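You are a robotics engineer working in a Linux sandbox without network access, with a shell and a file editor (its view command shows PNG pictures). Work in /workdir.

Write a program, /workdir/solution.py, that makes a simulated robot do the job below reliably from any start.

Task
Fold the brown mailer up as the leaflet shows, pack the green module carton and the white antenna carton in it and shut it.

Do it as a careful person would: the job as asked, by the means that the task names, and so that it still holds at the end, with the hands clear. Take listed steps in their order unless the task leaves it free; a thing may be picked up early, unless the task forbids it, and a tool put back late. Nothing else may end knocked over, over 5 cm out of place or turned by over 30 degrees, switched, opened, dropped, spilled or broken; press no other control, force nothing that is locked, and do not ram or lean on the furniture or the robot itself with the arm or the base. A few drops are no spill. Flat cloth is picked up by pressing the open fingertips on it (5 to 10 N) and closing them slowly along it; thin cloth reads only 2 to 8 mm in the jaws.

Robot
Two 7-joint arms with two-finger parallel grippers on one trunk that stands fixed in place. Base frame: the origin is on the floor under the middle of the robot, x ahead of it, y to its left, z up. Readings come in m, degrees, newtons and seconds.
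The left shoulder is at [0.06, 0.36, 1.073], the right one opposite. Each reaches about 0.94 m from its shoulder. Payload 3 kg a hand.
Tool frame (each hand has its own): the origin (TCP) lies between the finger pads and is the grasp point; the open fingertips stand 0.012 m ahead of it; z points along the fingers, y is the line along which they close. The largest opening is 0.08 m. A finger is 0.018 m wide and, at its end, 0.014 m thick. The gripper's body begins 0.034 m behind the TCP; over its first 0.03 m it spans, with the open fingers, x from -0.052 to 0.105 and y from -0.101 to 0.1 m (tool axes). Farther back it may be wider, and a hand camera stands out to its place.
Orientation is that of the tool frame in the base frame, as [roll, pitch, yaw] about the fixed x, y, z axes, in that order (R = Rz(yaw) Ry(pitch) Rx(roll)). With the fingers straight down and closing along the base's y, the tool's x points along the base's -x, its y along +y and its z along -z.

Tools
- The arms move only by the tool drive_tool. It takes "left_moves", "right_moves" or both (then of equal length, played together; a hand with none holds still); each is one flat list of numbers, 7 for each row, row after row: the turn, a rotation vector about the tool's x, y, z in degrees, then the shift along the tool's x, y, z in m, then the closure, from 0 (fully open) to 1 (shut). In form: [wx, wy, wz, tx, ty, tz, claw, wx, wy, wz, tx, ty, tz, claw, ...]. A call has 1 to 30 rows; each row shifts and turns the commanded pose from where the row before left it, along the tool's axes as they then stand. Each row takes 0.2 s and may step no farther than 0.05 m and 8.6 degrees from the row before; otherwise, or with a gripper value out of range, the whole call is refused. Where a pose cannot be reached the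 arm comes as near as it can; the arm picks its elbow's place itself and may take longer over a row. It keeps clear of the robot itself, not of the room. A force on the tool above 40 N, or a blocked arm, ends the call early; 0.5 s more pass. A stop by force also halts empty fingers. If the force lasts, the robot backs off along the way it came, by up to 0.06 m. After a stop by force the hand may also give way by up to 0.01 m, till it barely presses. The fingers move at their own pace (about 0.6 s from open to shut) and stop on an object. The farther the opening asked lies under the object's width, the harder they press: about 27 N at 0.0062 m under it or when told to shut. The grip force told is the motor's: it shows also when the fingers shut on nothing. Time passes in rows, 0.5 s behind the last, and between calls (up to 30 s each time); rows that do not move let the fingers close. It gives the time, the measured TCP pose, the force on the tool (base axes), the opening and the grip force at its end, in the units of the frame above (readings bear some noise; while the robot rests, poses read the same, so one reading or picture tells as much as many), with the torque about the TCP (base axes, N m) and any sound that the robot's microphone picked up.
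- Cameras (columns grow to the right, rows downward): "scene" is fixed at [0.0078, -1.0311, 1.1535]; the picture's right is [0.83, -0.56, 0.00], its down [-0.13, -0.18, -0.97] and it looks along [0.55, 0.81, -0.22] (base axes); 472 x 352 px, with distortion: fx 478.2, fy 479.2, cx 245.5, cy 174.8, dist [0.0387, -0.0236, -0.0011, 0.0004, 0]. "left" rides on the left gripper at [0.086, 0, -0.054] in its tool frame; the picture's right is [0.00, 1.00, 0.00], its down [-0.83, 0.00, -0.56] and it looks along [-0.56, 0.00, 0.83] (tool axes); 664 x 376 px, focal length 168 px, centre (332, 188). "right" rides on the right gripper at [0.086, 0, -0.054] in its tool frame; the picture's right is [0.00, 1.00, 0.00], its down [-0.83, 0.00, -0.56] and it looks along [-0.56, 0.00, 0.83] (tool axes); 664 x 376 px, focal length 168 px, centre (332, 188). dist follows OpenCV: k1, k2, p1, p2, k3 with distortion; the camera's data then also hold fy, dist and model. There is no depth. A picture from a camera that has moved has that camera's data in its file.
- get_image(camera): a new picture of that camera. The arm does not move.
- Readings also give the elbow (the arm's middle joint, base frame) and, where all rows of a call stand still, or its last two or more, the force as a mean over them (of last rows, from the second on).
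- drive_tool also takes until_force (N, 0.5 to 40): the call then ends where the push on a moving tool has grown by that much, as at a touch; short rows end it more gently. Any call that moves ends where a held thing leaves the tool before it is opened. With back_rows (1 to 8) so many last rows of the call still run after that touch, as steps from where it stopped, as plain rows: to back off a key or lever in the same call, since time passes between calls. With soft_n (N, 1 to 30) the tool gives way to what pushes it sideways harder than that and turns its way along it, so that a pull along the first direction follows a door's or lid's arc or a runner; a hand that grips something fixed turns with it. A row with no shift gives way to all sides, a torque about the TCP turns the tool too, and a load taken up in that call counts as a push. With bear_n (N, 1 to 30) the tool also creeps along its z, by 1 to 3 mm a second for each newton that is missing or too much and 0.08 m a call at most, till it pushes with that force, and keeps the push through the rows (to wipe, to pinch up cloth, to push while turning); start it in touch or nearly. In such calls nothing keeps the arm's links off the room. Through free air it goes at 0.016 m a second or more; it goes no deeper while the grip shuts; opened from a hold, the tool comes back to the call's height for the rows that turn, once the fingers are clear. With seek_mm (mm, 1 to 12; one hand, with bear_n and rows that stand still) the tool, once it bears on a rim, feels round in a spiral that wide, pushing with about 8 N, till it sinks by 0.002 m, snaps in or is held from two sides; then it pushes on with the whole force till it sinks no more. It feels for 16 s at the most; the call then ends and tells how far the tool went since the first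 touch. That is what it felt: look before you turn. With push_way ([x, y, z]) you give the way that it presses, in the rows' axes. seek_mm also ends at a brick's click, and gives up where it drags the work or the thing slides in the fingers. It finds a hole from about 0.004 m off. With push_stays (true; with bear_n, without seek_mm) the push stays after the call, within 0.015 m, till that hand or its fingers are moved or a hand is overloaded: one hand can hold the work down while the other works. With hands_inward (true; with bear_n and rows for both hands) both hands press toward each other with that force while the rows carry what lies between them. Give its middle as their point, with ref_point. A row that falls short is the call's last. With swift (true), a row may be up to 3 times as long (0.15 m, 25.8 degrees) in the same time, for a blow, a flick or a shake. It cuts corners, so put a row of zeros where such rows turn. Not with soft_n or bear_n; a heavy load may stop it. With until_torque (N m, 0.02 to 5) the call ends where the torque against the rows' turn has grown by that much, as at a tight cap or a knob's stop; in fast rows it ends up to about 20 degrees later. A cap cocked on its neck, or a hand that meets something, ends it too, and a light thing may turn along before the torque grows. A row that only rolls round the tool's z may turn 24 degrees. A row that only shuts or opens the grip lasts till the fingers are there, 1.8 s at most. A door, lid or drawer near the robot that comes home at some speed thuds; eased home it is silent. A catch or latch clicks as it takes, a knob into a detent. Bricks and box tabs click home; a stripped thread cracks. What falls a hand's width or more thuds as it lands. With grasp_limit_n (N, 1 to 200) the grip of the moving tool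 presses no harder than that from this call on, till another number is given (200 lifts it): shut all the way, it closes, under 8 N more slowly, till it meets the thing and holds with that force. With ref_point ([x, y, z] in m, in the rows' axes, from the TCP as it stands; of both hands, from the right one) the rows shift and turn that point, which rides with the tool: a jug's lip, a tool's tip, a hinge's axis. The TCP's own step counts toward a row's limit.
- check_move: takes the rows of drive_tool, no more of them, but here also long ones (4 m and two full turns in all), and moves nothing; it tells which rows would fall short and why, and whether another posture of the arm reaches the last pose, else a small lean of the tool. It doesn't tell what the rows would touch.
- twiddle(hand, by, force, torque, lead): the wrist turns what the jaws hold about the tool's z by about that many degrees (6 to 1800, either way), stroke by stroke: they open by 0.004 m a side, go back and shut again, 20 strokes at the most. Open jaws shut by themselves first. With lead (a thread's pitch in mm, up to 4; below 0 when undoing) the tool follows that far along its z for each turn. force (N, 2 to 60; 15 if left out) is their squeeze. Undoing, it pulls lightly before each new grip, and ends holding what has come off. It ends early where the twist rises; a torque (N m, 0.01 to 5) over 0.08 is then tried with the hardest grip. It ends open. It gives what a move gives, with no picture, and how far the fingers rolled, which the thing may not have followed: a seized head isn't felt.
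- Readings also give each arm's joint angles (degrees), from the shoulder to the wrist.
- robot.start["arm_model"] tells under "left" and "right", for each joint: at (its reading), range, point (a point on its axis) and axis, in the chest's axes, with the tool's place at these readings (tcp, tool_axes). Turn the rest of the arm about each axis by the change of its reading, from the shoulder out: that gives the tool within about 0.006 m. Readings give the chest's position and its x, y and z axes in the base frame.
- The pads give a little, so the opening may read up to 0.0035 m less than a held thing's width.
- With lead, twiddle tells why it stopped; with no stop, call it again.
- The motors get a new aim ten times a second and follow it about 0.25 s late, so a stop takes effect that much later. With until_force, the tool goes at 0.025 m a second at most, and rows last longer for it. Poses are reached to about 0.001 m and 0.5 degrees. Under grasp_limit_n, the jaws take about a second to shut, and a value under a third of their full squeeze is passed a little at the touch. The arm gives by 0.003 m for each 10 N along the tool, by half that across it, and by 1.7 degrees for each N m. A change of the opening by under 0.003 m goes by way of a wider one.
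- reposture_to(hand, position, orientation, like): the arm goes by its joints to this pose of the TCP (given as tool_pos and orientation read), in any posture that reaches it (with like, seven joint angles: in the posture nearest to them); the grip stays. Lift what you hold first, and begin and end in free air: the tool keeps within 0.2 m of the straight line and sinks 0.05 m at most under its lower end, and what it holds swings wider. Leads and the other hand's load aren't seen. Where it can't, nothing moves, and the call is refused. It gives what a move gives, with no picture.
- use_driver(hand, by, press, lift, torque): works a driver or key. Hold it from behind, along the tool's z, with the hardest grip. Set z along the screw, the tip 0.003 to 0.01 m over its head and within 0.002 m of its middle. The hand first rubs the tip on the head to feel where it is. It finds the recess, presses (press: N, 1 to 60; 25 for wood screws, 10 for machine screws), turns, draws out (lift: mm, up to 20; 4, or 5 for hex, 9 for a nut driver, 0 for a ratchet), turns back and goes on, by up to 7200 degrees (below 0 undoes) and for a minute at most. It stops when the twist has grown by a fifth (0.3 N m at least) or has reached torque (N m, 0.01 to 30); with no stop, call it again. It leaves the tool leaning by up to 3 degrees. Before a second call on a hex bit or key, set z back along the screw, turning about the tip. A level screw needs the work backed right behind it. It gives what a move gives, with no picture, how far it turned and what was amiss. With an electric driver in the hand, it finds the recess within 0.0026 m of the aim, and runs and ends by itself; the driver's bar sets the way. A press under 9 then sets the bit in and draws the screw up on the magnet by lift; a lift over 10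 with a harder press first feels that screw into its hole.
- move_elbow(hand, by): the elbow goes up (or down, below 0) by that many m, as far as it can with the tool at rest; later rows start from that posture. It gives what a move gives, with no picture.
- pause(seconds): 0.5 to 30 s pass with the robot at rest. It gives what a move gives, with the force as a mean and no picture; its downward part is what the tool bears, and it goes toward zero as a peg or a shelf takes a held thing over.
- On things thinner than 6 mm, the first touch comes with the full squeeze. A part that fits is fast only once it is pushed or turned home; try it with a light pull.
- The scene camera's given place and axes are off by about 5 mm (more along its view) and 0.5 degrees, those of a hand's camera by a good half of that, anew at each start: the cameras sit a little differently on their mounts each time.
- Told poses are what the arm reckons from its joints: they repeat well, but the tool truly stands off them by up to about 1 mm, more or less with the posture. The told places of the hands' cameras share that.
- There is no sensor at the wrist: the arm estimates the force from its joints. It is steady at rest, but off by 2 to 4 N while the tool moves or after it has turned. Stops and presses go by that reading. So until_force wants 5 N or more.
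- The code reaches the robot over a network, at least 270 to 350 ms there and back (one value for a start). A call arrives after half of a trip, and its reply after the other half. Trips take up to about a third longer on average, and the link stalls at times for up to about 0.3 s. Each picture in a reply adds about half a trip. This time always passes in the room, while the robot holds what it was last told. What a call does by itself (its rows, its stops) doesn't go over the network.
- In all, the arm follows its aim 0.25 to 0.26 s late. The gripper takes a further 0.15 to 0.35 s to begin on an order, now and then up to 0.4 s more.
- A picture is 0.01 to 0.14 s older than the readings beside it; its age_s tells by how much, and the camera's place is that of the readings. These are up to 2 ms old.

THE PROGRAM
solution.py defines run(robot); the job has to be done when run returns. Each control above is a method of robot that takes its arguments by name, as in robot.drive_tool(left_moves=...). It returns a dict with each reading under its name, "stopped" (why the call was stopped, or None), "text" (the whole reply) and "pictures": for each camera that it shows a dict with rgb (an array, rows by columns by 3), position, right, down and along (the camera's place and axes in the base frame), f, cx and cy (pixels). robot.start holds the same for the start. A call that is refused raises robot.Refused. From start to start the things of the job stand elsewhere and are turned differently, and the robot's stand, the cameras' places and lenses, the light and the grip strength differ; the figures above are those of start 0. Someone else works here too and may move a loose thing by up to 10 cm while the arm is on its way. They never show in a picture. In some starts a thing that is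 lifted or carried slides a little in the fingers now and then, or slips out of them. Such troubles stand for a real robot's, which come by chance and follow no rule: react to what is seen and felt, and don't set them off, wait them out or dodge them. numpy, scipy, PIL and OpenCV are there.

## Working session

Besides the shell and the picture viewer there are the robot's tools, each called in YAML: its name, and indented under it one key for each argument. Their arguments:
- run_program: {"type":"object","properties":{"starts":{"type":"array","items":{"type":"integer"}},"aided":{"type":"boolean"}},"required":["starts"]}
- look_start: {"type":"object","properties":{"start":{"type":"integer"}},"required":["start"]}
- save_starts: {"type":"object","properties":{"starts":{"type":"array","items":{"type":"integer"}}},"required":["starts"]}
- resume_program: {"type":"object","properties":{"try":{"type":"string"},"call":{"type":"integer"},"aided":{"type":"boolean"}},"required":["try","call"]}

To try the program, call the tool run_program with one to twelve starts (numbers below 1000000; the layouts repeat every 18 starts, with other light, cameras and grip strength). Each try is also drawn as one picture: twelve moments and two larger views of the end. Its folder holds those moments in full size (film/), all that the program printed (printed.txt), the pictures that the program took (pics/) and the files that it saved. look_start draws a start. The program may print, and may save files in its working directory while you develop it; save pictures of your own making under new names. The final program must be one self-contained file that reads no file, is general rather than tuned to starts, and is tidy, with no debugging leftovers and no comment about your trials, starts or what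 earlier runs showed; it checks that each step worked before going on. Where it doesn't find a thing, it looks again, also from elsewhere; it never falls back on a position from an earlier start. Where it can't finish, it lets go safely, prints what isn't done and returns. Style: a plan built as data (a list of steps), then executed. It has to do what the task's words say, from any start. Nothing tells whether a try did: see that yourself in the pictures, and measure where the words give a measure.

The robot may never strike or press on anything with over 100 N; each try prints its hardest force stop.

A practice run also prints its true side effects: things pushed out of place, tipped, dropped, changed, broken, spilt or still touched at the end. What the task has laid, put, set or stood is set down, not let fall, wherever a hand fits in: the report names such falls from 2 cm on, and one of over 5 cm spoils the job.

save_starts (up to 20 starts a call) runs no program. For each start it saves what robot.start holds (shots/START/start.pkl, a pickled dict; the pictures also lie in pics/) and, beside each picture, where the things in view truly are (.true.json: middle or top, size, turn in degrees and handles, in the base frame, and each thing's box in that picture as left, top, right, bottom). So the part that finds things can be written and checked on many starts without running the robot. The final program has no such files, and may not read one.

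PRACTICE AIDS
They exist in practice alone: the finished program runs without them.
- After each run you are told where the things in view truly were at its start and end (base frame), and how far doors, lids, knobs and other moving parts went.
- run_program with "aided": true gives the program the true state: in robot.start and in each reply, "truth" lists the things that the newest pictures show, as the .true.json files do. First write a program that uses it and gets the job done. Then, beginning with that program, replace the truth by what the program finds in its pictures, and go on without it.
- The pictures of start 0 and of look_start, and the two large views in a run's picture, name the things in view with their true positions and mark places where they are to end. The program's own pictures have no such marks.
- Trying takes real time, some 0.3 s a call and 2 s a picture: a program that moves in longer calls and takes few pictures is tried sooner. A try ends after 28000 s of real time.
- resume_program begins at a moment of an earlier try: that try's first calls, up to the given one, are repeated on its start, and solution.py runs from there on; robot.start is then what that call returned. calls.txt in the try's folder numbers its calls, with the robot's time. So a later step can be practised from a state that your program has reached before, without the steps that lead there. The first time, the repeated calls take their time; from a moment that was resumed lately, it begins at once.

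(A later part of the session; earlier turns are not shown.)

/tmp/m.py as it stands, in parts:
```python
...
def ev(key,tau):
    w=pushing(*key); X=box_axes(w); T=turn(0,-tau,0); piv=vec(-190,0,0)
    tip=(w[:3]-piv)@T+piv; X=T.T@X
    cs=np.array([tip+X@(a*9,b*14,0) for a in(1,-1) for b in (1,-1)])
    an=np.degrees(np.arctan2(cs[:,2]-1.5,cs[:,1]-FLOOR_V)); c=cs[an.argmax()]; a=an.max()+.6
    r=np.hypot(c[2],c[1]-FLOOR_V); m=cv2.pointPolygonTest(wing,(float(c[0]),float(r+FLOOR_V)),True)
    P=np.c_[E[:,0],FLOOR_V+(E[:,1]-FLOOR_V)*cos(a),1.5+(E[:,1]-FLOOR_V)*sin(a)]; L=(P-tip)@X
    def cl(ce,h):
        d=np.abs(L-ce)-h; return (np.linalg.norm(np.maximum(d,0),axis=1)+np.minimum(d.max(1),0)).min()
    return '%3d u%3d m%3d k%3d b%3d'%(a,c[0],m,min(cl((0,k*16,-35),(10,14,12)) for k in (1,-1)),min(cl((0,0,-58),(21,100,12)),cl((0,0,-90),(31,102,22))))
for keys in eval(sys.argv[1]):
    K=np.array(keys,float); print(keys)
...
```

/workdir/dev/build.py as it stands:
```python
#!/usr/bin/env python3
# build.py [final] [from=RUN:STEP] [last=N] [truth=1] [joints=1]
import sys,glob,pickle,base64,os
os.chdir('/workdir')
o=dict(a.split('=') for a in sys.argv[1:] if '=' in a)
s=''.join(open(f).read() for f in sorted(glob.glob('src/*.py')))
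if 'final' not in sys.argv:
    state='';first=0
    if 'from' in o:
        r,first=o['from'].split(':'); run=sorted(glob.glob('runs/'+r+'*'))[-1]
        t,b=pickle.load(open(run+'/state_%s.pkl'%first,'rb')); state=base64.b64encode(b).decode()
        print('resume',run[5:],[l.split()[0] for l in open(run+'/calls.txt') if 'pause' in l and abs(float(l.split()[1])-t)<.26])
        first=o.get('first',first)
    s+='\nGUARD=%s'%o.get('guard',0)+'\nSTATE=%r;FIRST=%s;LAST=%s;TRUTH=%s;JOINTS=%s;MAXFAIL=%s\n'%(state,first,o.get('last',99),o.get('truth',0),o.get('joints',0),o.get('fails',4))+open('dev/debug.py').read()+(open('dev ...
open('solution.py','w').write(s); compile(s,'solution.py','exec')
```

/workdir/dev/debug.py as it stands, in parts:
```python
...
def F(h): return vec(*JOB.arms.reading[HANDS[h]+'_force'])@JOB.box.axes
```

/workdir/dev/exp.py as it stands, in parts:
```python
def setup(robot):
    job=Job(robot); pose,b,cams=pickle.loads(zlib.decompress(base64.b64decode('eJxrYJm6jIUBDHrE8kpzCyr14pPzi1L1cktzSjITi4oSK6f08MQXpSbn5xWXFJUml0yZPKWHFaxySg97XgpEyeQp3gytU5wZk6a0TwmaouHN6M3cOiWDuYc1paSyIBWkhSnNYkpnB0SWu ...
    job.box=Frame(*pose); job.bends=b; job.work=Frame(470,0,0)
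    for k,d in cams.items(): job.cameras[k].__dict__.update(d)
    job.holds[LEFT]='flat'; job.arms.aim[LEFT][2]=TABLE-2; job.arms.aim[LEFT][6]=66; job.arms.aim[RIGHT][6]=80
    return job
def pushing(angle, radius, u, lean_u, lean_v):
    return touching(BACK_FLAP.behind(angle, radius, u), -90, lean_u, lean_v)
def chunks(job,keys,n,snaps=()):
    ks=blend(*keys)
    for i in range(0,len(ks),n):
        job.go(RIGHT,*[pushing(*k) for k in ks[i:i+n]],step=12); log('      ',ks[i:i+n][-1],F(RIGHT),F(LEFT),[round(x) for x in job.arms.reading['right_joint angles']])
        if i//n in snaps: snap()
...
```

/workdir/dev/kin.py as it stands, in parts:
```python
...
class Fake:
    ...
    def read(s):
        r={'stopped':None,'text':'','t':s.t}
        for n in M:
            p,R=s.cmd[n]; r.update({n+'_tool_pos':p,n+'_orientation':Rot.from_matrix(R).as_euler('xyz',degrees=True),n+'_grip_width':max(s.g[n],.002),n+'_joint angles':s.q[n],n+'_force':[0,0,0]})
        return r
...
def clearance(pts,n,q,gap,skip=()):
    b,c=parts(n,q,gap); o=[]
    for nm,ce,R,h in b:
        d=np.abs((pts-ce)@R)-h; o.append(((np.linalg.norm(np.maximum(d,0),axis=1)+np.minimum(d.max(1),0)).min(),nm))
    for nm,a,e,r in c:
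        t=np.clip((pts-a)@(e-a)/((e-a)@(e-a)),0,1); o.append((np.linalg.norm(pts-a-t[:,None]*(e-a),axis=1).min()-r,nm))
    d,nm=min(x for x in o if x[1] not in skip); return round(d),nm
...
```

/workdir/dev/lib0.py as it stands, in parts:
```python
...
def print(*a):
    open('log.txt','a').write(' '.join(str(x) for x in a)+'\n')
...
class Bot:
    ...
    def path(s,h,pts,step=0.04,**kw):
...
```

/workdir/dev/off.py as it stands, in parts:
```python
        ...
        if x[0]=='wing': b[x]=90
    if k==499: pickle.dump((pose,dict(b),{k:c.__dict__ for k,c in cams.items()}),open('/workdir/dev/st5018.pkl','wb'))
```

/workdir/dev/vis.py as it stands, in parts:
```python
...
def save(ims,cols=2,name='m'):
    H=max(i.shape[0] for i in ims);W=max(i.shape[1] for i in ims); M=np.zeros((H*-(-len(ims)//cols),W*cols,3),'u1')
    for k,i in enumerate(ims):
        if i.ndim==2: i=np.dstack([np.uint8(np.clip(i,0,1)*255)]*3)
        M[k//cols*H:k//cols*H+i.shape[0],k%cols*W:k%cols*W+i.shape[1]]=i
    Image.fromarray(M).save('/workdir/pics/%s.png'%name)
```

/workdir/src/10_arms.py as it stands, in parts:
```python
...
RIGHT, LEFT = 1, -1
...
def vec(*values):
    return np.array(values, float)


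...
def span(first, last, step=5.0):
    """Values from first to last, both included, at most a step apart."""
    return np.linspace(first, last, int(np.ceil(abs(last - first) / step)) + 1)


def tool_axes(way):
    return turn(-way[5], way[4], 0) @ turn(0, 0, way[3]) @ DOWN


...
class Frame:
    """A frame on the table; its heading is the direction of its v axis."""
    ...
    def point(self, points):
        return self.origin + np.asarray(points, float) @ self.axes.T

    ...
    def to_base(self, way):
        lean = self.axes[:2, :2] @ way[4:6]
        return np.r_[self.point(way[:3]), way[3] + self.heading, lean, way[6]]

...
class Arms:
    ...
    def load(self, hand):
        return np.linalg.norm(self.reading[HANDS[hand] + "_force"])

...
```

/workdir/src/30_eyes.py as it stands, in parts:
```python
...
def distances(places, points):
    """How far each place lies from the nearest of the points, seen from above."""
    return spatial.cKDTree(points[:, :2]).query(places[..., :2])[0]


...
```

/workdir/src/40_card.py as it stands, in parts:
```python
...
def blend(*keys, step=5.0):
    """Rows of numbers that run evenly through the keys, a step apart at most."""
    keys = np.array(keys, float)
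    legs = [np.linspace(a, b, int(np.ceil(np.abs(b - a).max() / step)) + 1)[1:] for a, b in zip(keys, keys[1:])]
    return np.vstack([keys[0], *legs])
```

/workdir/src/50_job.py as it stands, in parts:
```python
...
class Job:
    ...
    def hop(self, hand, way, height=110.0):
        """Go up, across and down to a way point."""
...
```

resume_program:
  try: "096_start5035"
  call: 98
  aided: true

```text
start 5035: the program crashed; ended at 233 s after 19 calls; force stops 2, the hardest at 40 N; side effects: trial box lid is still touched; trial box right dust is still touched; trial box left inner is still touched; picture: runs/098_start5035/film.png
truly, at the start (base frame, m): brown mailer middle [0.489, 0.06, 0.741], turned -98.0 degrees; green module carton middle [0.573, 0.392, 0.749], turned -149.0 degrees; brown mailer inside top [0.493, 0.059, 0.743], turned -98.0 degrees; white antenna carton middle [0.643, -0.159, 0.749], turned 165.0 degrees; brown mailer right back ear middle [0.563, -0.074, 0.741], turned to 0.0 degrees (shut 90.0, open 0.0); brown mailer right wall top middle [0.466, -0.103, 0.741], turned to 0.0 degrees (shut 90.0, open 0.0); brown mailer right outer wall middle [0.471, -0.069, 0.741], turned to 0.0 degrees (shut 90.0, open 0.0); brown mailer right inner wall middle [0.461, -0.137, 0.741], turned to 0.0 degrees (shut 90.0, open 0.0); brown mailer right lid wing middle [0.657, -0.076, 0.741], turned to 0.0 degrees (shut 90.0, open 0.0); brown mailer left inner wall middle [0.518, 0.257, 0.741], turned to 0.0 degrees (shut 90.0, open 0.0); brown mailer left wall top middle [0.513, 0.223, 0.741], turned to 0.0 degrees (shut 90.0, open 0.0); brown mailer back wall middle [0.582, 0.047, 0.741], turned to -0.0 degrees (shut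 90.0, open 0.0); brown mailer left outer wall middle [0.508, 0.189, 0.741], turned to 0.0 degrees (shut 90.0, open 0.0); brown mailer left front ear middle [0.416, 0.194, 0.741], turned to -0.0 degrees (shut 90.0, open 0.0); brown mailer lid middle [0.672, 0.033, 0.741], turned to -0.0 degrees (shut 90.0, open 0.0); brown mailer right front ear middle [0.381, -0.048, 0.741], turned to -0.0 degrees (shut 90.0, open 0.0)
truly, at the end (base frame, m): brown mailer middle [0.49, 0.037, 0.745], turned -84.0 degrees; green module carton middle [0.573, 0.392, 0.749], turned -149.0 degrees; brown mailer inside top [0.494, 0.037, 0.746], turned -84.0 degrees; white antenna carton middle [0.649, -0.24, 0.749], turned -180.0 degrees; brown mailer left wall top middle [0.472, 0.2, 0.741], turned to -0.2 degrees (shut 90.0, open 0.0); brown mailer left inner wall middle [0.468, 0.235, 0.741], turned to 0.2 degrees (shut 90.0, open 0.0); brown mailer right lid wing middle [0.524, -0.038, 0.866], turned to 101.9 degrees (shut 90.0, open 0.0); brown mailer left outer wall middle [0.476, 0.166, 0.741], turned to 1.8 degrees (shut 90.0, open 0.0); brown mailer left back ear middle [0.537, 0.166, 0.771], turned to -1.0 degrees (shut 90.0, open 0.0); brown mailer right back ear middle [0.563, -0.077, 0.778], turned to 0.3 degrees (shut 90.0, open 0.0); brown mailer right outer wall middle [0.505, -0.092, 0.748], turned to -0.4 degrees (shut 90.0, open 0.0); brown mailer left front ear middle [0.395, 0.15, 0.763], turned to 0.3 degrees (shut 90.0, open 0.0); brown mailer lid middle [0.538, 0.046, 0.867], turned to 5.9 degrees (shut 90.0, open 0.0); brown mailer right front ear middle [0.422, -0.093, 0.77], turned to 0.4 degrees (shut 90.0, open 0.0); brown mailer right wall top middle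 [0.509, -0.127, 0.749], turned to 0.0 degrees (shut 90.0, open 0.0); brown mailer back wall middle [0.55, 0.044, 0.776], turned to 93.3 degrees (shut 90.0, open 0.0)
truly, parts that move: brown mailer right back ear turns from 90 (shut) to 0 (open) degrees: 0 at the start, 0 to 0.3 on the way, 0.3 at the end; brown mailer right wall top turns from 90 (shut) to 0 (open) degrees: 0 at the start, 0 to 0 on the way, 0 at the end; brown mailer right outer wall turns from 90 (shut) to 0 (open) degrees: 0 at the start, -0.4 to 0 on the way, -0.4 at the end; brown mailer right inner wall turns from 90 (shut) to 0 (open) degrees: 0 at the start, 0 to 0 on the way, -0 at the end; brown mailer right lid wing turns from 90 (shut) to 0 (open) degrees: 0 at the start, 0 to 119.5 on the way, 101.9 at the end; brown mailer left inner wall turns from 90 (shut) to 0 (open) degrees: 0 at the start, 0 to 5.5 on the way, 0.2 at the end; brown mailer left wall top turns from 90 (shut) to 0 (open) degrees: 0 at the start, -0.5 to 5 on the way, -0.2 at the end; brown mailer back wall turns from 90 (shut) to 0 (open) degrees: -0 at the start, -0 to 93.9 on the way, 93.3 at the end
Traceback (most recent call last):
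  File "solution.py", line 1626, in run
    chunks(job,[(125,140,90,46,30),(125, 130, 70, 35, 32), (125, 55, 30, 20, 32)],7)
    ~~~~~~^^^^^^^^^^^^^^^^^^^^^^^^^^^^^^^^^^^^^^^^^^^^^^^^^^^^^^^^^^^^^^^^^^^^^^^^^^
  File "solution.py", line 1619, in chunks
    job.go(RIGHT,*[pushing(*k) for k in ks[i:i+n]],step=12); log('      ',ks[i:i+n][-1],F(RIGHT),F(LEFT),[round(x) for x in job.arms.reading['right_joint angles']])
    ~~~~~~^^^^^^^^^^^^^^^^^^^^^^^^^^^^^^^^^^^^^^^^^^^^^^^^^
  File "solution.py", line 655, in go
    self.go_both({hand: ways}, step)
    ~~~~~~~~~~~~^^^^^^^^^^^^^^^^^^^^
  File "solution.py", line 658, in go_both
    self.arms.move({hand: [self.box.to_base(vec(*way)) for way in ways] for hand, ways in paths.items()}, step)
    ~~~~~~~~~~~~~~^^^^^^^^^^^^^^^^^^^^^^^^^^^^^^^^^^^^^^^^^^^^^^^^^^^^^^^^^^^^^^^^^^^^^^^^^^^^^^^^^^^^^^^^^^^^^
  File "solution.py", line 146, in move
    self.drive({hand: ways[first:first + 31] for hand, ways in dense.items()})
    ~~~~~~~~~~^^^^^^^^^^^^^^^^^^^^^^^^^^^^^^^^^^^^^^^^^^^^^^^^^^^^^^^^^^^^^^^^
  File "solution.py", line 1507, in drive
    try: _drive(s,paths,*a)
         ~~~~~~^^^^^^^^^^^^
  File "solution.py", line 173, in drive
    self.drive({hand: [self.aim[hand]] + [paths[hand][row] if hand in paths else wanted[hand] for row in rows]
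    ~~~~~~~~~~^^^^^^^^^^^^^^^^^^^^^^^^^^^^^^^^^^^^^^^^^^^^^^^^^^^^^^^^^^^^^^^^^^^^^^^^^^^^^^^^^^^^^^^^^^^^^^^^
  File "solution.py", line 1507, in drive
    try: _drive(s,paths,*a)
         ~~~~~~^^^^^^^^^^^^
  File "solution.py", line 171, in drive
    raise Trouble(reasons[0])
<run_path>.Trouble: stopped in row 5 (left hand): the force on the tool passed its limit at 40 N (the readings are from after the stop); the commanded pose is now the measured one
```

```bash
cd /workdir; cp bak/final096.py solution.py; cat runs/098_start5035/log.txt | cut -c1-170; sed -n 14,175p runs/096_start5031/calls.txt | awk '{printf "%s:%s ", $2,substr($4,1,1)}'; ls runs/096_start5031/pics/*left.png | head -24 | xargs -n1 basename | tr '\n' ' '
```

```text
202.6 R 165 194 130 -90 55 0 0 | G=(573,392,749,-149,0) W=(649,-240,749,-180,0) box=(470,18,742,-1,0) bw=29 fw=48
204.5 R 165 194 31 -90 55 0 0 | 
207.8 R 110 194 31 -90 55 0 0 | rlw=2
       [ 18. 135. 110.  55.   0.] [ 8.6  4.1 -0.4] [-0.7 -6.4 25.7] [10, 46, 3, 103, 79, 52, 40]
209.2 R 109 192 40 -90 56 0 0 | box=(470,18,744,-1,1) bw=32
       [ 22.2 135.8 109.   56.2   0. ] [ 4.6 -0.8 -1.8] [-0.6 -6.5 25.4] [10, 45, 3, 103, 79, 53, 40]
210.4 R 107 187 59 -90 59 0 0 | box=(470,18,747,-1,3) bw=36 low=2
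       [ 30.8 137.2 107.   58.8   0. ] [ 4.4  0.6 -0.6] [-0.7 -6.3 25.5] [9, 42, 4, 105, 80, 55, 39]
211.9 R 104 180 79 -90 60 3 0 | box=(470,18,754,-1,5) bw=40 lwt=2
       [ 40.  140.7 104.3  59.7   2.9] [ 4.  -0.4 -0.5] [-0.3 -6.1 25.8] [8, 40, 4, 106, 78, 58, 42]
213.6 R 101 169 102 -90 59 9 0 | box=(470,19,762,-1,8) bw=44 liw=3 rlw=4
       [ 50.  146.1 100.9  59.1   8.6] [ 5.6  1.3 -2.3] [-0.6 -6.6 25.2] [9, 38, 4, 107, 73, 62, 49]
215.4 R 97 153 124 -90 59 14 0 | box=(470,20,768,-1,10) bw=49 l=2 lwt=4 rlw=6
       [ 60.  151.6  97.4  58.6  14.3] [ 5.1  3.1 -2.4] [-1.  -6.4 24.7] [9, 35, 3, 107, 69, 66, 55]
217.1 R 94 131 143 -90 58 20 0 | box=(470,21,772,-1,12) bw=58 liw=5 rlw=8
       [ 70. 157.  94.  58.  20.] [ 3.9  2.7 -3.3] [-1.4 -8.  27.3] [9, 32, 3, 109, 66, 70, 60]
218.8 R 92 107 156 -90 56 22 0 | box=(470,21,774,-1,12) bw=70 l=4 rlw=6
       [ 79.  160.   92.5  56.   22. ] [4.5 1.1 0. ] [-0.8 -7.6 26.6] [10, 29, 3, 113, 64, 70, 62]
220.7 R 91 83 164 -90 54 24 0 | bw=81 rlw=10
       [ 88. 163.  91.  54.  24.] [ 3.8  3.2 -4.1] [-1.1 -6.9 26.8] [11, 25, 3, 116, 62, 70, 64]
222.3 R 91 58 160 -90 52 26 0 | lbe=-2 rlw=13
       [ 97.2 157.2  90.8  52.   25.5] [ 5.2  5.3 -0.7] [-1.3 -6.8 25.8] [12, 23, 4, 121, 62, 69, 65]
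224.0 R 90 33 151 -90 50 27 0 | box=(469,20,770,-2,11) l=1 rlw=38
       [106.5 151.5  90.5  50.   27. ] [ 5.4  6.3 -1.6] [-1.7 -5.7 25.9] [13, 21, 4, 124, 61, 68, 65]
225.7 R 90 11 139 -90 48 28 0 | box=(468,19,766,-2,9) l=3 rlw=56
       [115.8 145.8  90.2  48.   28.5] [ 7.4  6.5 -0.8] [-1.8 -6.  26.7] [14, 21, 4, 127, 60, 66, 66]
227.5 R 90 -8 124 -90 46 30 0 | box=(468,19,763,-2,9) liw=3 rlw=65
       [125. 140.  90.  46.  30.] [ 7.   2.8 -0.4] [-1.7 -5.6 25.8] [14, 21, 4, 129, 60, 65, 66]
229.8 R 65 2 106 -90 33 32 0 err [ 5.4  3.4  2.4 -0.7  1.  -1.3] | box=(470,18,749,-1,3) bw=91 l=9 liw=0 lwt=1 rlw=120
       [125.  120.   64.7  33.   32. ] [20.7  0.   6.4] [-4.2 -6.1 25.9] [20, 24, 4, 122, 49, 62, 80]
233.2 R 46 21 77 -90 26 32 0 err [13.7 10.9  9.2 -2.5  2.5 -2.9] L -191 -5 0 -90 -22 0 66 err [-3.4  0.2  6.4] w65.3 | box=(491,37,744,6,2) bw=93 l=6 rlw=102 stopped in r
233.2 R 46 21 77 -90 26 32 0 err [13.7 10.9  9.2 -2.5  2.5 -2.9] |  stopped in row 5 (left hand): the force on the tool passed its limit at 40 N (the readings are from 
24.2:g 32.6:g 33.2:g 33.8:g 35.8:d 37.4:d 37.7:g 40.2:d 42.2:d 43.5:d 46.8:d 48.3:d 50.0:d 51.5:d 53.0:d 54.3:d 55.6:d 57.1:d 59.4:d 63.5:d 66.0:d 66.4:g 66.9:g 67.5:g 69.3:d 72.1:d 76.6:d 78.9:d 82.0:d 84.3:r 84.7:g 85.2:g 85.8:g 88.7:d 89.1:g 89.6:g 90.2:g 92.0:d 94.7:d 98.1:d 100.4:d 103.7:d 105.4:r 105.7:g 106.3:g 106.9:g 110.1:d 110.5:g 111.1:g 111.6:g 113.5:d 116.2:d 119.3:d 121.6:d 124.9:d 125.2:g 125.8:g 126.3:g 129.4:d 129.8:g 130.3:g 130.9:g 132.7:d 135.4:d 138.8:d 141.1:d 144.8:d 146.9:r 147.2:g 147.8:g 148.3:g 151.9:d 152.3:g 152.9:g 153.4:g 155.2:d 157.9:d 160.6:d 162.9:d 166.5:d 166.9:g 167.5:g 168.0:g 171.4:d 171.8:g 172.4:g 173.0:g 174.8:d 177.5:d 180.9:d 183.2:d 186.9:d 188.9:r 189.3:g 189.8:g 190.4:g 193.8:d 194.2:g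 194.7:g 195.3:g 197.1:d 199.8:d 204.7:d 207.1:d 211.6:d 213.1:r 213.5:g 214.0:g 214.6:g 215.9:g 216.4:g 217.0:g 217.7:g 218.3:g 218.8:g 222.8:d 223.2:g 223.7:g 224.3:g 226.1:d 228.9:d 232.9:d 235.1:d 239.4:d 241.3:r 241.7:g 242.3:g 242.8:g 246.4:d 246.8:g 247.4:g 247.9:g 249.7:d 252.4:d 255.3:d 257.6:d 262.1:d 262.5:g 263.1:g 263.6:g 268.8:d 269.1:g 269.7:g 270.3:g 272.8:d 275.6:d 278.5:d 280.7:d 285.2:d 287.0:r 287.4:g 288.0:g 288.6:g 292.8:d 293.1:g 293.7:g 294.2:g 296.0:d 298.9:d 305.8:d 306.9:d 309.2:d 000_left.png 005_left.png 009_left.png 015_left.png 018_left.png 024_left.png 044_left.png 055_left.png 059_left.png 070_left.png 074_left.png 083_left.png 088_left.png 099_left.png 103_left.png 112_left.png 116_left.png 126_left.png 130_left.png 140_left.png 143_left.png 146_left.png 150_left.png 160_left.png 
```

```bash
cd /workdir && K="[(18,135,110,55,0),(35,146,108,60,0),(50,148,107,59,10),(72,122,106,57,21),(92,112,100,52,25),(125,115,90,44,30)]"; sed -i 's/for a,ts in .*/for a,ts in ((40,(2,4,6)),(55,(2,5,8)),(70,(0,3,6)),(85,(0,2,5)),(100,(0,2,4)),(125,(0,2,4))):/' /tmp/m.py; python3 /tmp/m.py "[$K]"; cat dev/exp_head.py > dev/exp.py; cat >> dev/exp.py <<E
def run(robot):
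    job=setup(robot)
    job.hop(RIGHT, pushing(18, 135, 165, 55, 0), 130)
    chunks(job,[(18, 135, 165, 55, 0), (18, 135, 110, 55, 0)],30)
    with suppress(Trouble):
        chunks(job,$K,3)
        chunks(job,[$K[-1],(125, 115, 70, 35, 32), (125, 55, 30, 20, 32)],10)
E
python3 dev/build.py exp
```

```text
[(18, 135, 110, 55, 0), (35, 146, 108, 60, 0), (50, 148, 107, 59, 10), (72, 122, 106, 57, 21), (92, 112, 100, 52, 25), (125, 115, 90, 44, 30)]
40 | t 2  36 u106 m 31 k -7 b  7 | t 4  32 u109 m 32 k -8 b  8 | t 6  28 u111 m 29 k -6 b 10
55 | t 2  52 u107 m 31 k -9 b  5 | t 5  47 u112 m 28 k -6 b  5 | t 8  42 u117 m 19 k -2 b 10
70 | t 0  69 u103 m 36 k -8 b  0 | t 3  67 u109 m 28 k -7 b  1 | t 6  63 u114 m 16 k -2 b  8
85 | t 0  84 u109 m 25 k -2 b -3 | t 2  84 u113 m 16 k -4 b -3 | t 5  83 u118 m  2 k -5 b  3
100 | t 0  99 u105 m 30 k  6 b  0 | t 2 100 u109 m 20 k  4 b -1 | t 4 101 u113 m 11 k  1 b  0
125 | t 0 124 u 99 m 40 k 23 b 11 | t 2 127 u102 m 33 k 20 b 12 | t 4 131 u105 m 25 k 18 b 15
```

resume_program:
  try: "096_start5035"
  call: 98
  aided: true

```text
start 5035: the program ran to its end; ended at 228 s after 15 calls; force stops 0; side effects: trial box lid is still touched; trial box left inner is still touched; picture: runs/099_start5035/film.png
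truly, at the start (base frame, m): brown mailer middle [0.489, 0.06, 0.741], turned -98.0 degrees; green module carton middle [0.573, 0.392, 0.749], turned -149.0 degrees; brown mailer inside top [0.493, 0.059, 0.743], turned -98.0 degrees; white antenna carton middle [0.643, -0.159, 0.749], turned 165.0 degrees; brown mailer right back ear middle [0.563, -0.074, 0.741], turned to 0.0 degrees (shut 90.0, open 0.0); brown mailer right wall top middle [0.466, -0.103, 0.741], turned to 0.0 degrees (shut 90.0, open 0.0); brown mailer right outer wall middle [0.471, -0.069, 0.741], turned to 0.0 degrees (shut 90.0, open 0.0); brown mailer right inner wall middle [0.461, -0.137, 0.741], turned to 0.0 degrees (shut 90.0, open 0.0); brown mailer right lid wing middle [0.657, -0.076, 0.741], turned to 0.0 degrees (shut 90.0, open 0.0); brown mailer left inner wall middle [0.518, 0.257, 0.741], turned to 0.0 degrees (shut 90.0, open 0.0); brown mailer left wall top middle [0.513, 0.223, 0.741], turned to 0.0 degrees (shut 90.0, open 0.0); brown mailer back wall middle [0.582, 0.047, 0.741], turned to -0.0 degrees (shut 90.0, open 0.0); brown mailer left outer wall middle [0.508, 0.189, 0.741], turned to 0.0 degrees (shut 90.0, open 0.0); brown mailer left front ear middle [0.416, 0.194, 0.741], turned to -0.0 degrees (shut 90.0, open 0.0); brown mailer lid middle [0.672, 0.033, 0.741], turned to -0.0 degrees (shut 90.0, open 0.0); brown mailer right front ear middle [0.381, -0.048, 0.741], turned to -0.0 degrees (shut 90.0, open 0.0)
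truly, at the end (base frame, m): brown mailer middle [0.47, 0.018, 0.742], turned -91.0 degrees; green module carton middle [0.573, 0.392, 0.749], turned -149.0 degrees; brown mailer inside top [0.474, 0.018, 0.743], turned -91.0 degrees; white antenna carton middle [0.649, -0.24, 0.749], turned -180.0 degrees; brown mailer left inner wall middle [0.474, 0.217, 0.741], turned to 0.6 degrees (shut 90.0, open 0.0); brown mailer left wall top middle [0.473, 0.182, 0.741], turned to -0.5 degrees (shut 90.0, open 0.0); brown mailer back wall middle [0.513, 0.017, 0.768], turned to 124.3 degrees (shut 90.0, open 0.0); brown mailer left outer wall middle [0.472, 0.148, 0.742], turned to -0.0 degrees (shut 90.0, open 0.0); brown mailer lid middle [0.461, 0.018, 0.842], turned to 1.6 degrees (shut 90.0, open 0.0); brown mailer left back ear middle [0.517, 0.139, 0.767], turned to -1.3 degrees (shut 90.0, open 0.0); brown mailer right back ear middle [0.511, -0.106, 0.766], turned to 0.3 degrees (shut 90.0, open 0.0); brown mailer right lid wing middle [0.457, -0.093, 0.843], turned to 1.5 degrees (shut 90.0, open 0.0); brown mailer left front ear middle [0.39, 0.142, 0.764], turned to 0.1 degrees (shut 90.0, open 0.0); brown mailer left lid wing middle [0.462, 0.128, 0.843], turned to 0.3 degrees (shut 90.0, open 0.0); brown mailer right outer wall middle [0.467, -0.112, 0.742], turned to 0.0 degrees (shut 90.0, open 0.0); brown mailer front wall middle [0.387, 0.019, 0.764], turned to 47.3 degrees (shut 90.0, open 0.0)
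truly, parts that move: brown mailer right back ear turns from 90 (shut) to 0 (open) degrees: 0 at the start, 0 to 0.3 on the way, 0.3 at the end; brown mailer right wall top turns from 90 (shut) to 0 (open) degrees: 0 at the start, 0 to 0.1 on the way, 0.1 at the end; brown mailer right outer wall turns from 90 (shut) to 0 (open) degrees: 0 at the start, 0 to 0 on the way, 0 at the end; brown mailer right inner wall turns from 90 (shut) to 0 (open) degrees: 0 at the start, 0 to 0 on the way, 0 at the end; brown mailer right lid wing turns from 90 (shut) to 0 (open) degrees: 0 at the start, 0 to 11.6 on the way, 1.5 at the end; brown mailer left inner wall turns from 90 (shut) to 0 (open) degrees: 0 at the start, 0 to 2.1 on the way, 0.6 at the end; brown mailer left wall top turns from 90 (shut) to 0 (open) degrees: 0 at the start, -0.6 to 2.6 on the way, -0.5 at the end; brown mailer back wall turns from 90 (shut) to 0 (open) degrees: -0 at the start, -0 to 124.4 on the way, 124.3 at the end
```

```bash
cd /workdir; cp bak/final096.py solution.py; cat runs/099_start5035/log.txt | cut -c1-150
```

```text
202.7 R 165 194 130 -90 55 0 0 | G=(573,392,749,-149,0) W=(649,-240,749,-180,0) box=(470,18,742,-1,0) bw=29 fw=48
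204.5 R 165 194 31 -90 55 0 0 | 
207.8 R 110 194 31 -90 55 0 0 | rlw=2
       [ 18. 135. 110.  55.   0.] [ 7.7  3.9 -0.7] [-0.9 -6.6 25.6] [9, 46, 4, 103, 78, 52, 40]
209.2 R 109 194 51 -90 58 0 0 | box=(470,18,746,-1,2) bw=33 low=2
       [ 26.5 140.5 109.   57.5   0. ] [ 5.1 -1.  -1. ] [-1.1 -6.6 25.2] [9, 44, 3, 104, 79, 54, 40]
211.0 R 108 185 83 -90 60 3 0 | box=(470,18,754,-1,5) bw=39 lwt=2
       [ 40.  146.7 107.7  59.7   3.3] [ 5.1  2.2 -0.4] [-0.7 -6.3 25.4] [8, 40, 4, 106, 77, 59, 43]
213.6 R 107 161 107 -90 59 12 0 | box=(470,18,758,-1,7) bw=47 liw=2 rlw=5
       [ 53.7 143.7 106.8  58.7  11.8] [ 6.2  1.7 -1.8] [-0.3 -6.7 25.1] [9, 37, 3, 106, 70, 65, 52]
215.1 R 106 133 112 -90 58 17 0 | bw=57 l=3 rlw=8
       [ 64.7 130.7 106.3  57.7  17.3] [ 6.5  3.3 -0.7] [-0.5 -7.3 25.8] [9, 35, 2, 110, 67, 68, 55]
216.5 R 104 103 114 -90 56 22 0 | box=(470,18,755,-1,5) bw=70
       [ 77.  119.5 104.5  55.8  22. ] [6.5 4.  0.1] [-0.5 -6.7 25.1] [10, 33, 2, 113, 65, 69, 58]
218.0 R 100 74 114 -90 52 25 0 | box=(470,18,753,-1,5) bw=86 lbe=-2 rlw=12
       [ 92. 112. 100.  52.  25.] [ 7.7  3.3 -0.5] [-0.8 -6.7 25.5] [12, 30, 2, 117, 62, 68, 62]
219.5 R 96 45 115 -90 49 27 0 | box=(470,18,757,-1,6) bw=105
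       [106.1 113.3  95.7  48.6  27.1] [ 7.   4.7 -0.4] [-0.5 -7.2 26.4] [13, 27, 2, 120, 60, 67, 64]
221.0 R 91 15 107 -90 45 29 0 | box=(470,18,742,-1,0) bw=118 low=0 lwt=-1 rlw=3
       [120.3 114.6  91.4  45.1  29.3] [6.2 4.1 0.4] [-1.  -6.9 27.3] [15, 25, 3, 124, 59, 65, 66]
222.1 R 90 6 103 -90 44 30 0 | 
       [125. 115.  90.  44.  30.] [ 5.4  3.3 -0.1] [-1.5 -6.8 26.9] [16, 25, 3, 125, 58, 64, 67]
225.0 R 53 19 81 -90 29 32 0 | bw=123
       [125.   90.   53.3  28.8  32. ] [4.7 2.8 0.2] [-1.6 -5.5 27.8] [24, 30, 2, 116, 45, 61, 84]
227.3 R 30 38 52 -90 20 32 0 | 
       [125.  55.  30.  20.  32.] [4.9 1.3 2. ] [-1.8 -6.  27.3] [28, 38, 0, 107, 38, 62, 94]
```

```bash
cd /workdir && cat > /tmp/k.py <<'E'
import sys
src=open('/tmp/m.py').read().split('for keys in')[0].replace("' %3d","").replace("b%3d'%(","b%3d c%3d'%(").replace("cl((0,0,-90),(31,102,22))))","cl((0,0,-90),(31,102,22))),cl((85,0,-76),(20,20,16)))")
exec(src)
sys.path.insert(0,'/workdir/dev'); import kin
print(kin.M['right']['range'])
for keys in eval(sys.argv[1]):
    K=np.array(keys,float); print(keys); q=[[9,46,4,103,78,52,40]]*2
    for a,ts in ((30,(0,3)),(40,(2,5)),(55,(2,7)),(70,(0,6)),(85,(0,5)),(100,(0,4)),(115,(0,3)),(125,(0,3))):
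        k=[np.interp(a,K[:,0],K[:,i]) for i in range(5)]; o=[]
        for i,B in enumerate((Frame(484,22,0),Frame(415,-22,0))):
            w=B.to_base(pushing(*k)); X=tool_axes(w); q[i],e=kin.ik('right',q[i],(w[:3]-12*X[:,2])/1000,X,30); o+=[str(np.round(q[i]).astype(int).tolist()).replace(' ','')+('ERR' if e>1 else '')]
        print(a,*['| t%d '%t+ev(k,t) for t in ts],*o)
E
python3 /tmp/k.py "[[(18,135,110,55,0),(35,142,108,60,12),(50,142,106,56,32),(70,134,102,52,42),(95,130,98,48,42),(125,130,90,42,34)],[(18,135,110,55,0),(35,138,110,60,0),(70,145,108,58,20),(125,140,106,50,28)]]"; python3 -c "
from PIL import Image;import glob
f=sorted(glob.glob('runs/097_start5035/pics/*scene.png'))[-2:]+sorted(glob.glob('runs/097_start5035/film/*'))[-1:]
M=Image.new('RGB',(1500,500))
for i,x in enumerate(f): M.paste(Image.open(x).crop((170,60,420,310)).resize((500,500),Image.LANCZOS),(500*i,0))
M.save('pics/sw.png')"
```

```text
[[-164.0, 164.0], [-99.0, 99.0], [-164.0, 164.0], [6.0, 174.0], [-164.0, 164.0], [-33.0, 179.0], [-209.0, 119.0]]
[(18, 135, 110, 55, 0), (35, 142, 108, 60, 12), (50, 142, 106, 56, 32), (70, 134, 102, 52, 42), (95, 130, 98, 48, 42), (125, 130, 90, 42, 34)]
30 | t0  29 u104 m 34 k -6 b  5 c 57 | t3  23 u107 m 33 k -7 b  6 c 57 [11,48,0,94,72,64,50] [8,39,0,111,73,64,42]
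40 | t2  36 u107 m 32 k -9 b  5 c 44 | t5  30 u111 m 29 k -7 b  5 c 49 [10,49,0,90,65,74,60] [7,39,0,108,65,72,52]
55 | t2  52 u107 m 29 k -7 b  7 c 24 | t7  44 u115 m 23 k -3 b  5 c 27 [9,51,0,84,57,87,73] [7,40,0,103,55,84,65]
70 | t0  69 u111 m 29 k -1 b 10 c 29 | t6  64 u113 m 24 k -3 b  6 c 28 [10,48,0,87,54,92,78] [8,37,0,106,52,88,70]
85 | t0  84 u109 m 31 k  5 b 12 c 49 | t5  83 u120 m 13 k  0 b  8 c 50 [12,42,0,96,53,89,77] [9,31,0,113,51,86,70]
100 | t0  99 u106 m 32 k 10 b 15 c 65 | t4 101 u115 m 21 k  7 b 15 c 67 [14,36,0,105,52,84,76] [11,26,0,122,51,81,69]
115 | t0 114 u102 m 30 k 12 b 17 c 76 | t3 117 u108 m 32 k 15 b 18 c 79 [16,29,0,115,53,76,73] [14,20,0,131,52,73,68]
125 | t0 124 u 99 m 30 k 14 b 21 c 83 | t3 128 u105 m 35 k 20 b 19 c 86 [19,26,0,120,54,70,72] [17,17,0,136,54,68,66]
[(18, 135, 110, 55, 0), (35, 138, 110, 60, 0), (70, 145, 108, 58, 20), (125, 140, 106, 50, 28)]
30 | t0  29 u105 m 35 k -6 b  6 c 60 | t3  23 u108 m 31 k -6 b  9 c 60 [12,45,0,101,80,58,41] [9,36,0,116,82,58,32]
40 | t2  36 u108 m 32 k -7 b  6 c 54 | t5  30 u111 m 27 k -5 b  9 c 53 [12,42,0,102,78,61,44] [9,34,0,118,79,61,36]
55 | t2  52 u109 m 31 k -8 b  6 c 42 | t7  44 u117 m 20 k -2 b 10 c 40 [11,39,0,103,70,67,53] [8,30,0,119,71,66,45]
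70 | t0  70 u105 m 16 k -7 b 12 c 37 | t6  64 u118 m 22 k -1 b 12 c 41 [11,36,0,105,65,73,60] [8,26,0,121,65,72,53]
85 | t0  84 u114 m 24 k -4 b 15 c 42 | t5  83 u126 m 12 k -2 b 12 c 47 [12,30,0,112,64,72,61] [9,21,0,127,63,71,55]
100 | t0  99 u114 m 21 k  0 b 19 c 58 | t4 101 u124 m 17 k  0 b 18 c 63 [13,26,0,118,63,71,62] [10,17,0,133,62,70,56]
115 | t0 115 u114 m 18 k  5 b 22 c 75 | t3 117 u121 m 19 k  4 b 24 c 77 [15,23,0,124,62,70,62] [12,14,0,138,61,69,56]
125 | t0 125 u114 m 17 k  9 b 25 c 85 | t3 128 u120 m 20 k  8 b 27 c 85 [16,22,0,127,62,69,61] [13,14,0,141,61,67,56]
```

View /workdir/pics/sw.png

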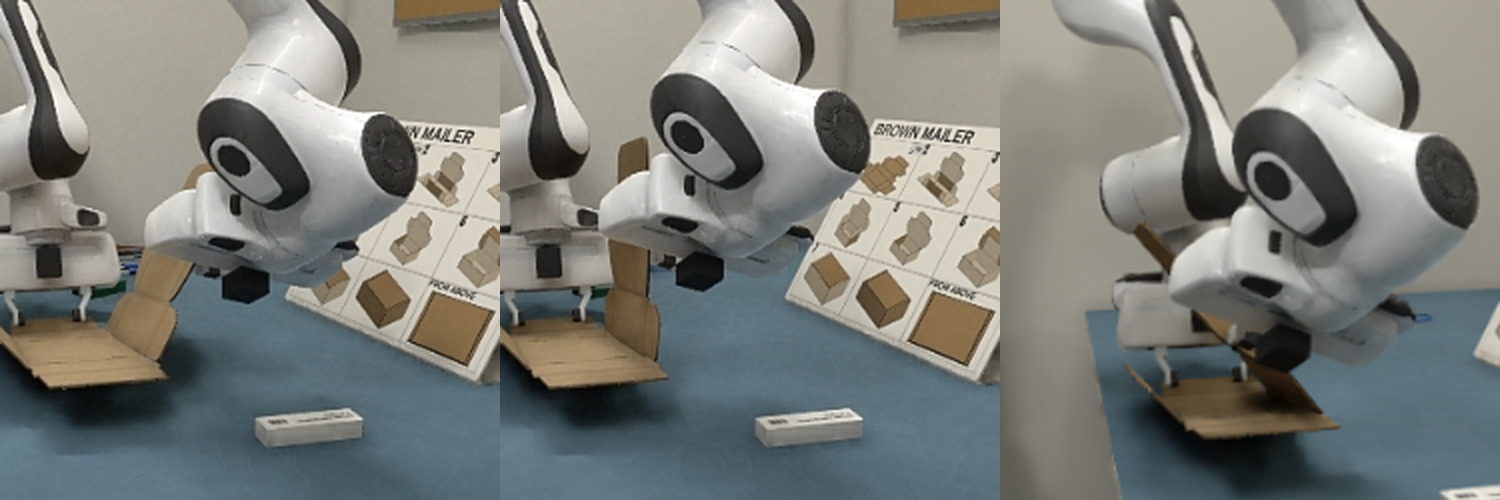

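```bash
cd /workdir && K="[(18,135,110,55,0),(35,142,108,60,10),(50,142,106,56,30),(70,132,102,52,43),(95,128,95,47,43),(125,130,88,42,34)]"; cat dev/exp_head.py > dev/exp.py; cat >> dev/exp.py <<E
def run(robot):
    job=setup(robot)
    job.hop(RIGHT, pushing(18, 135, 165, 55, 0), 130)
    chunks(job,[(18, 135, 165, 55, 0), (18, 135, 110, 55, 0)],30)
    with suppress(Trouble):
        chunks(job,$K,3)
        chunks(job,[$K[-1],(125, 130, 70, 35, 32), (125, 55, 30, 20, 32)],30)
E
python3 dev/build.py exp; cat > /tmp/l.py <<'E'
import sys,glob,json
exec(open('/tmp/m.py').read().split('for keys in')[0])
sys.path.insert(0,'/workdir/dev'); import kin
L={}
for f in glob.glob('/workdir/shots/*/pics/*.true.json'):
    T=json.load(open(f)); T=T['things'] if isinstance(T,dict) else T
    for t in T:
        if 'leaflet' in t['name']: L[int(f.split('/')[3])%18]=t
print(next(iter(L.values()))); print({k:(*[round(1000*x) for x in L[k]['centre'][:2]],L[k]['yaw']) for k in sorted(L)})
for keys in eval(sys.argv[1]):
    out=[]
    for n in sorted(L):
        t=L[n]; c=1000*vec(*t['centre']); F=Frame(*c[:2],t['yaw']+90)
        P=F.point([(u,-50+100*s,266*s) for u in span(-190,190,20) for s in span(0,1,.07)])
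        x=next((x for x in range(470,410,-5) if distances(vec(x+55,0)[None],P)>269),415); B=Frame(x+14,0,0); q=[9,46,4,103,78,52,40]; o=[]
        for k in blend(*keys):
            w=B.to_base(pushing(*k)); X=tool_axes(w); q,e=kin.ik('right',q,(w[:3]-12*X[:,2])/1000,X,8); o.append((*kin.clearance(P,'right',q,0),round(k[0])))
        out.append(min(o))
    print(out)
E
python3 /tmp/l.py "[$K,[(18,135,110,55,0),(35,138,110,60,0),(70,145,108,58,20)]]"
```

```text
{'name': 'mailer leaflet', 'centre': [0.848, 0.081, 0.873], 'size': [0.42, 0.193, 0.265], 'yaw': -89.0, 'tilt': 0, 'foot_top_z': [0.74, 1.005], 'box': [139, 159, 439, 336]}
{1: (848, 81, -89.0)}
[(55, 'body', 18)]
[(55, 'body', 18)]
```

resume_program:
  try: "096_start5035"
  call: 98
  aided: true

```text
start 5035: the program ran to its end; ended at 226 s after 13 calls; force stops 0; side effects: trial box lid is still touched; trial box left inner is still touched; picture: runs/100_start5035/film.png
truly, at the start (base frame, m): brown mailer middle [0.489, 0.06, 0.741], turned -98.0 degrees; green module carton middle [0.573, 0.392, 0.749], turned -149.0 degrees; brown mailer inside top [0.493, 0.059, 0.743], turned -98.0 degrees; white antenna carton middle [0.643, -0.159, 0.749], turned 165.0 degrees; brown mailer right back ear middle [0.563, -0.074, 0.741], turned to 0.0 degrees (shut 90.0, open 0.0); brown mailer right wall top middle [0.466, -0.103, 0.741], turned to 0.0 degrees (shut 90.0, open 0.0); brown mailer right outer wall middle [0.471, -0.069, 0.741], turned to 0.0 degrees (shut 90.0, open 0.0); brown mailer right inner wall middle [0.461, -0.137, 0.741], turned to 0.0 degrees (shut 90.0, open 0.0); brown mailer right lid wing middle [0.657, -0.076, 0.741], turned to 0.0 degrees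 (shut 90.0, open 0.0); brown mailer left inner wall middle [0.518, 0.257, 0.741], turned to 0.0 degrees (shut 90.0, open 0.0); brown mailer left wall top middle [0.513, 0.223, 0.741], turned to 0.0 degrees (shut 90.0, open 0.0); brown mailer back wall middle [0.582, 0.047, 0.741], turned to -0.0 degrees (shut 90.0, open 0.0); brown mailer left outer wall middle [0.508, 0.189, 0.741], turned to 0.0 degrees (shut 90.0, open 0.0); brown mailer left front ear middle [0.416, 0.194, 0.741], turned to -0.0 degrees (shut 90.0, open 0.0); brown mailer lid middle [0.672, 0.033, 0.741], turned to -0.0 degrees (shut 90.0, open 0.0); brown mailer right front ear middle [0.381, -0.048, 0.741], turned to -0.0 degrees (shut 90.0, open 0.0)
truly, at the end (base frame, m): brown mailer middle [0.47, 0.018, 0.742], turned -91.0 degrees; green module carton middle [0.573, 0.392, 0.749], turned -149.0 degrees; brown mailer inside top [0.474, 0.018, 0.743], turned -91.0 degrees; white antenna carton middle [0.649, -0.24, 0.749], turned -180.0 degrees; brown mailer left inner wall middle [0.474, 0.217, 0.741], turned to 0.6 degrees (shut 90.0, open 0.0); brown mailer left wall top middle [0.473, 0.182, 0.741], turned to -0.5 degrees (shut 90.0, open 0.0); brown mailer back wall middle [0.514, 0.017, 0.768], turned to 123.8 degrees (shut 90.0, open 0.0); brown mailer left outer wall middle [0.472, 0.148, 0.742], turned to -0.0 degrees (shut 90.0, open 0.0); brown mailer lid middle [0.461, 0.018, 0.843], turned to 1.5 degrees (shut 90.0, open 0.0); brown mailer left back ear middle [0.517, 0.139, 0.767], turned to -1.3 degrees (shut 90.0, open 0.0); brown mailer right back ear middle [0.512, -0.106, 0.767], turned to 0.3 degrees (shut 90.0, open 0.0); brown mailer right lid wing middle [0.458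, -0.093, 0.843], turned to 1.5 degrees (shut 90.0, open 0.0); brown mailer left front ear middle [0.39, 0.142, 0.764], turned to 0.1 degrees (shut 90.0, open 0.0); brown mailer left lid wing middle [0.463, 0.128, 0.843], turned to 0.3 degrees (shut 90.0, open 0.0); brown mailer right outer wall middle [0.467, -0.112, 0.742], turned to 0.1 degrees (shut 90.0, open 0.0); brown mailer front wall middle [0.387, 0.019, 0.764], turned to 47.3 degrees (shut 90.0, open 0.0)
truly, parts that move: brown mailer right back ear turns from 90 (shut) to 0 (open) degrees: 0 at the start, 0 to 0.3 on the way, 0.3 at the end; brown mailer right wall top turns from 90 (shut) to 0 (open) degrees: 0 at the start, 0 to 0 on the way, 0 at the end; brown mailer right outer wall turns from 90 (shut) to 0 (open) degrees: 0 at the start, -0.1 to 0.1 on the way, 0.1 at the end; brown mailer right inner wall turns from 90 (shut) to 0 (open) degrees: 0 at the start, 0 to 0 on the way, -0 at the end; brown mailer right lid wing turns from 90 (shut) to 0 (open) degrees: 0 at the start, 0 to 10.8 on the way, 1.5 at the end; brown mailer left inner wall turns from 90 (shut) to 0 (open) degrees: 0 at the start, 0 to 2.4 on the way, 0.6 at the end; brown mailer left wall top turns from 90 (shut) to 0 (open) degrees: 0 at the start, -0.6 to 3.3 on the way, -0.5 at the end; brown mailer back wall turns from 90 (shut) to 0 (open) degrees: -0 at the start, -0 to 123.8 on the way, 123.8 at the end
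```

```bash
cd /workdir; cp bak/final096.py solution.py; cat runs/100_start5035/log.txt | cut -c1-150
```

```text
202.6 R 165 194 130 -90 55 0 0 | G=(573,392,749,-149,0) W=(649,-240,749,-180,0) box=(470,18,742,-1,0) bw=29 fw=48
204.5 R 165 194 31 -90 55 0 0 | 
207.8 R 110 194 31 -90 55 0 0 | 
       [ 18. 135. 110.  55.   0.] [ 7.5  3.2 -0.1] [-1.3 -6.8 26.6] [10, 46, 3, 102, 79, 52, 40]
209.2 R 109 192 50 -90 58 5 0 | box=(470,18,746,-1,2) bw=32 low=2 rlw=2
       [ 26.5 138.5 109.   57.5   5. ] [ 4.8 -0.8 -1.1] [-1.2 -6.5 25.6] [9, 45, 3, 101, 75, 58, 45]
211.4 R 108 183 77 -90 59 15 0 | box=(470,18,753,-1,5) bw=37 lwt=2
       [ 38.8 142.  107.5  59.   15. ] [ 5.3  0.7 -0.7] [-0.8 -6.5 25.7] [8, 45, 2, 98, 68, 68, 55]
212.9 R 106 166 99 -90 56 30 0 | box=(470,19,760,-1,7) bw=41 liw=2
       [ 50. 142. 106.  56.  30.] [ 4.   2.8 -0.3] [-0.2 -6.3 24.5] [8, 47, 1, 91, 59, 81, 68]
215.0 R 103 132 117 -90 53 40 0 | box=(470,18,758,-1,7) bw=56 l=2 rlw=5
       [ 65.  134.5 103.   53.   39.8] [ 6.   4.1 -0.8] [-0.7 -6.9 25.1] [9, 46, 1, 92, 55, 88, 75]
216.6 R 99 99 127 -90 50 43 0 | bw=72 l=4 lbe=-2 rlw=9
       [ 80.  130.4  99.2  50.   43. ] [ 6.1  4.3 -1.1] [-1.4 -6.8 25.1] [10, 41, 1, 97, 53, 88, 76]
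218.1 R 95 64 130 -90 47 43 0 | bw=91 rlw=11
       [ 95. 128.  95.  47.  43.] [ 7.3  3.6 -0.5] [-0.9 -6.4 25.1] [12, 36, 1, 105, 52, 85, 76]
219.6 R 92 30 127 -90 44 38 0 | box=(470,19,762,-1,8) rlw=8
       [110.  129.   91.5  44.5  38.5] [ 3.3  5.1 -1.8] [-1.1 -7.9 26.9] [15, 29, 1, 116, 53, 77, 74]
221.2 R 88 -3 115 -90 42 34 0 | box=(470,18,742,-1,0) low=0 lwt=-1 rlw=2
       [125. 130.  88.  42.  34.] [3.9 3.7 1. ] [-1.9 -7.2 27.4] [18, 24, 2, 124, 55, 68, 71]
226.1 R 30 38 52 -90 20 32 0 | bw=124 l=2
       [125.  55.  30.  20.  32.] [7.1 2.6 0.4] [-1.9 -5.  25.7] [30, 38, -2, 106, 39, 63, 93]
```

```bash
cd /workdir && K="[(18,135,110,55,0),(33,156,103,60,8),(50,154,101,56,30),(70,144,98,52,43),(95,138,92,47,43),(125,130,86,42,34)]"; sed -i 's/piv=vec(-190,0,0)/piv=vec(-142,0,0)/' /tmp/m.py; sed -i 's/(55,(2,7)),(70,(0,6)),(85,(0,5)),(100,(0,4))/(55,(2,8)),(70,(3,8)),(85,(3,8)),(100,(0,8))/' /tmp/k.py; python3 /tmp/k.py "[$K]" | cut -c1-80; cat dev/exp_head.py > dev/exp.py; cat >> dev/exp.py <<E
def run(robot):
    job=setup(robot); job.box=Frame(*(job.box.pose+[0,-6,0]))
    job.hop(RIGHT, pushing(18, 135, 165, 55, 0), 130)
    with suppress(Trouble):
        chunks(job,[(18, 135, 165, 55, 0)]+$K+[(125, 130, 70, 35, 32), (125, 55, 30, 20, 32)],29)
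E
python3 dev/build.py exp
```

```text
[[-164.0, 164.0], [-99.0, 99.0], [-164.0, 164.0], [6.0, 174.0], [-164.0, 164.0],
[(18, 135, 110, 55, 0), (33, 156, 103, 60, 8), (50, 154, 101, 56, 30), (70, 144,
30 | t0  30 u100 m 25 k -4 b  5 c 57 | t3  25 u103 m 29 k -5 b  6 c 63 [11,48,0,
40 | t2  37 u102 m 21 k -9 b  7 c 43 | t5  33 u107 m 27 k -9 b  7 c 51 [10,49,0,
55 | t2  53 u102 m 18 k -7 b 11 c 29 | t8  46 u114 m 27 k -4 b  8 c 33 [10,50,0,
70 | t3  67 u103 m 24 k -1 b 11 c 31 | t8  64 u114 m 26 k -2 b  9 c 34 [10,48,0,
85 | t3  84 u111 m 29 k  5 b 12 c 51 | t8  83 u121 m 12 k  2 b 11 c 51 [12,42,0,
100 | t0  99 u101 m 27 k  7 b 16 c 65 | t8 103 u118 m 15 k  5 b 18 c 69 [14,35,0
115 | t0 114 u 97 m 29 k 11 b 18 c 76 | t3 117 u104 m 36 k 19 b 16 c 79 [17,29,0
125 | t0 124 u 95 m 31 k 15 b 20 c 83 | t3 128 u101 m 39 k 22 b 17 c 86 [19,27,0
```

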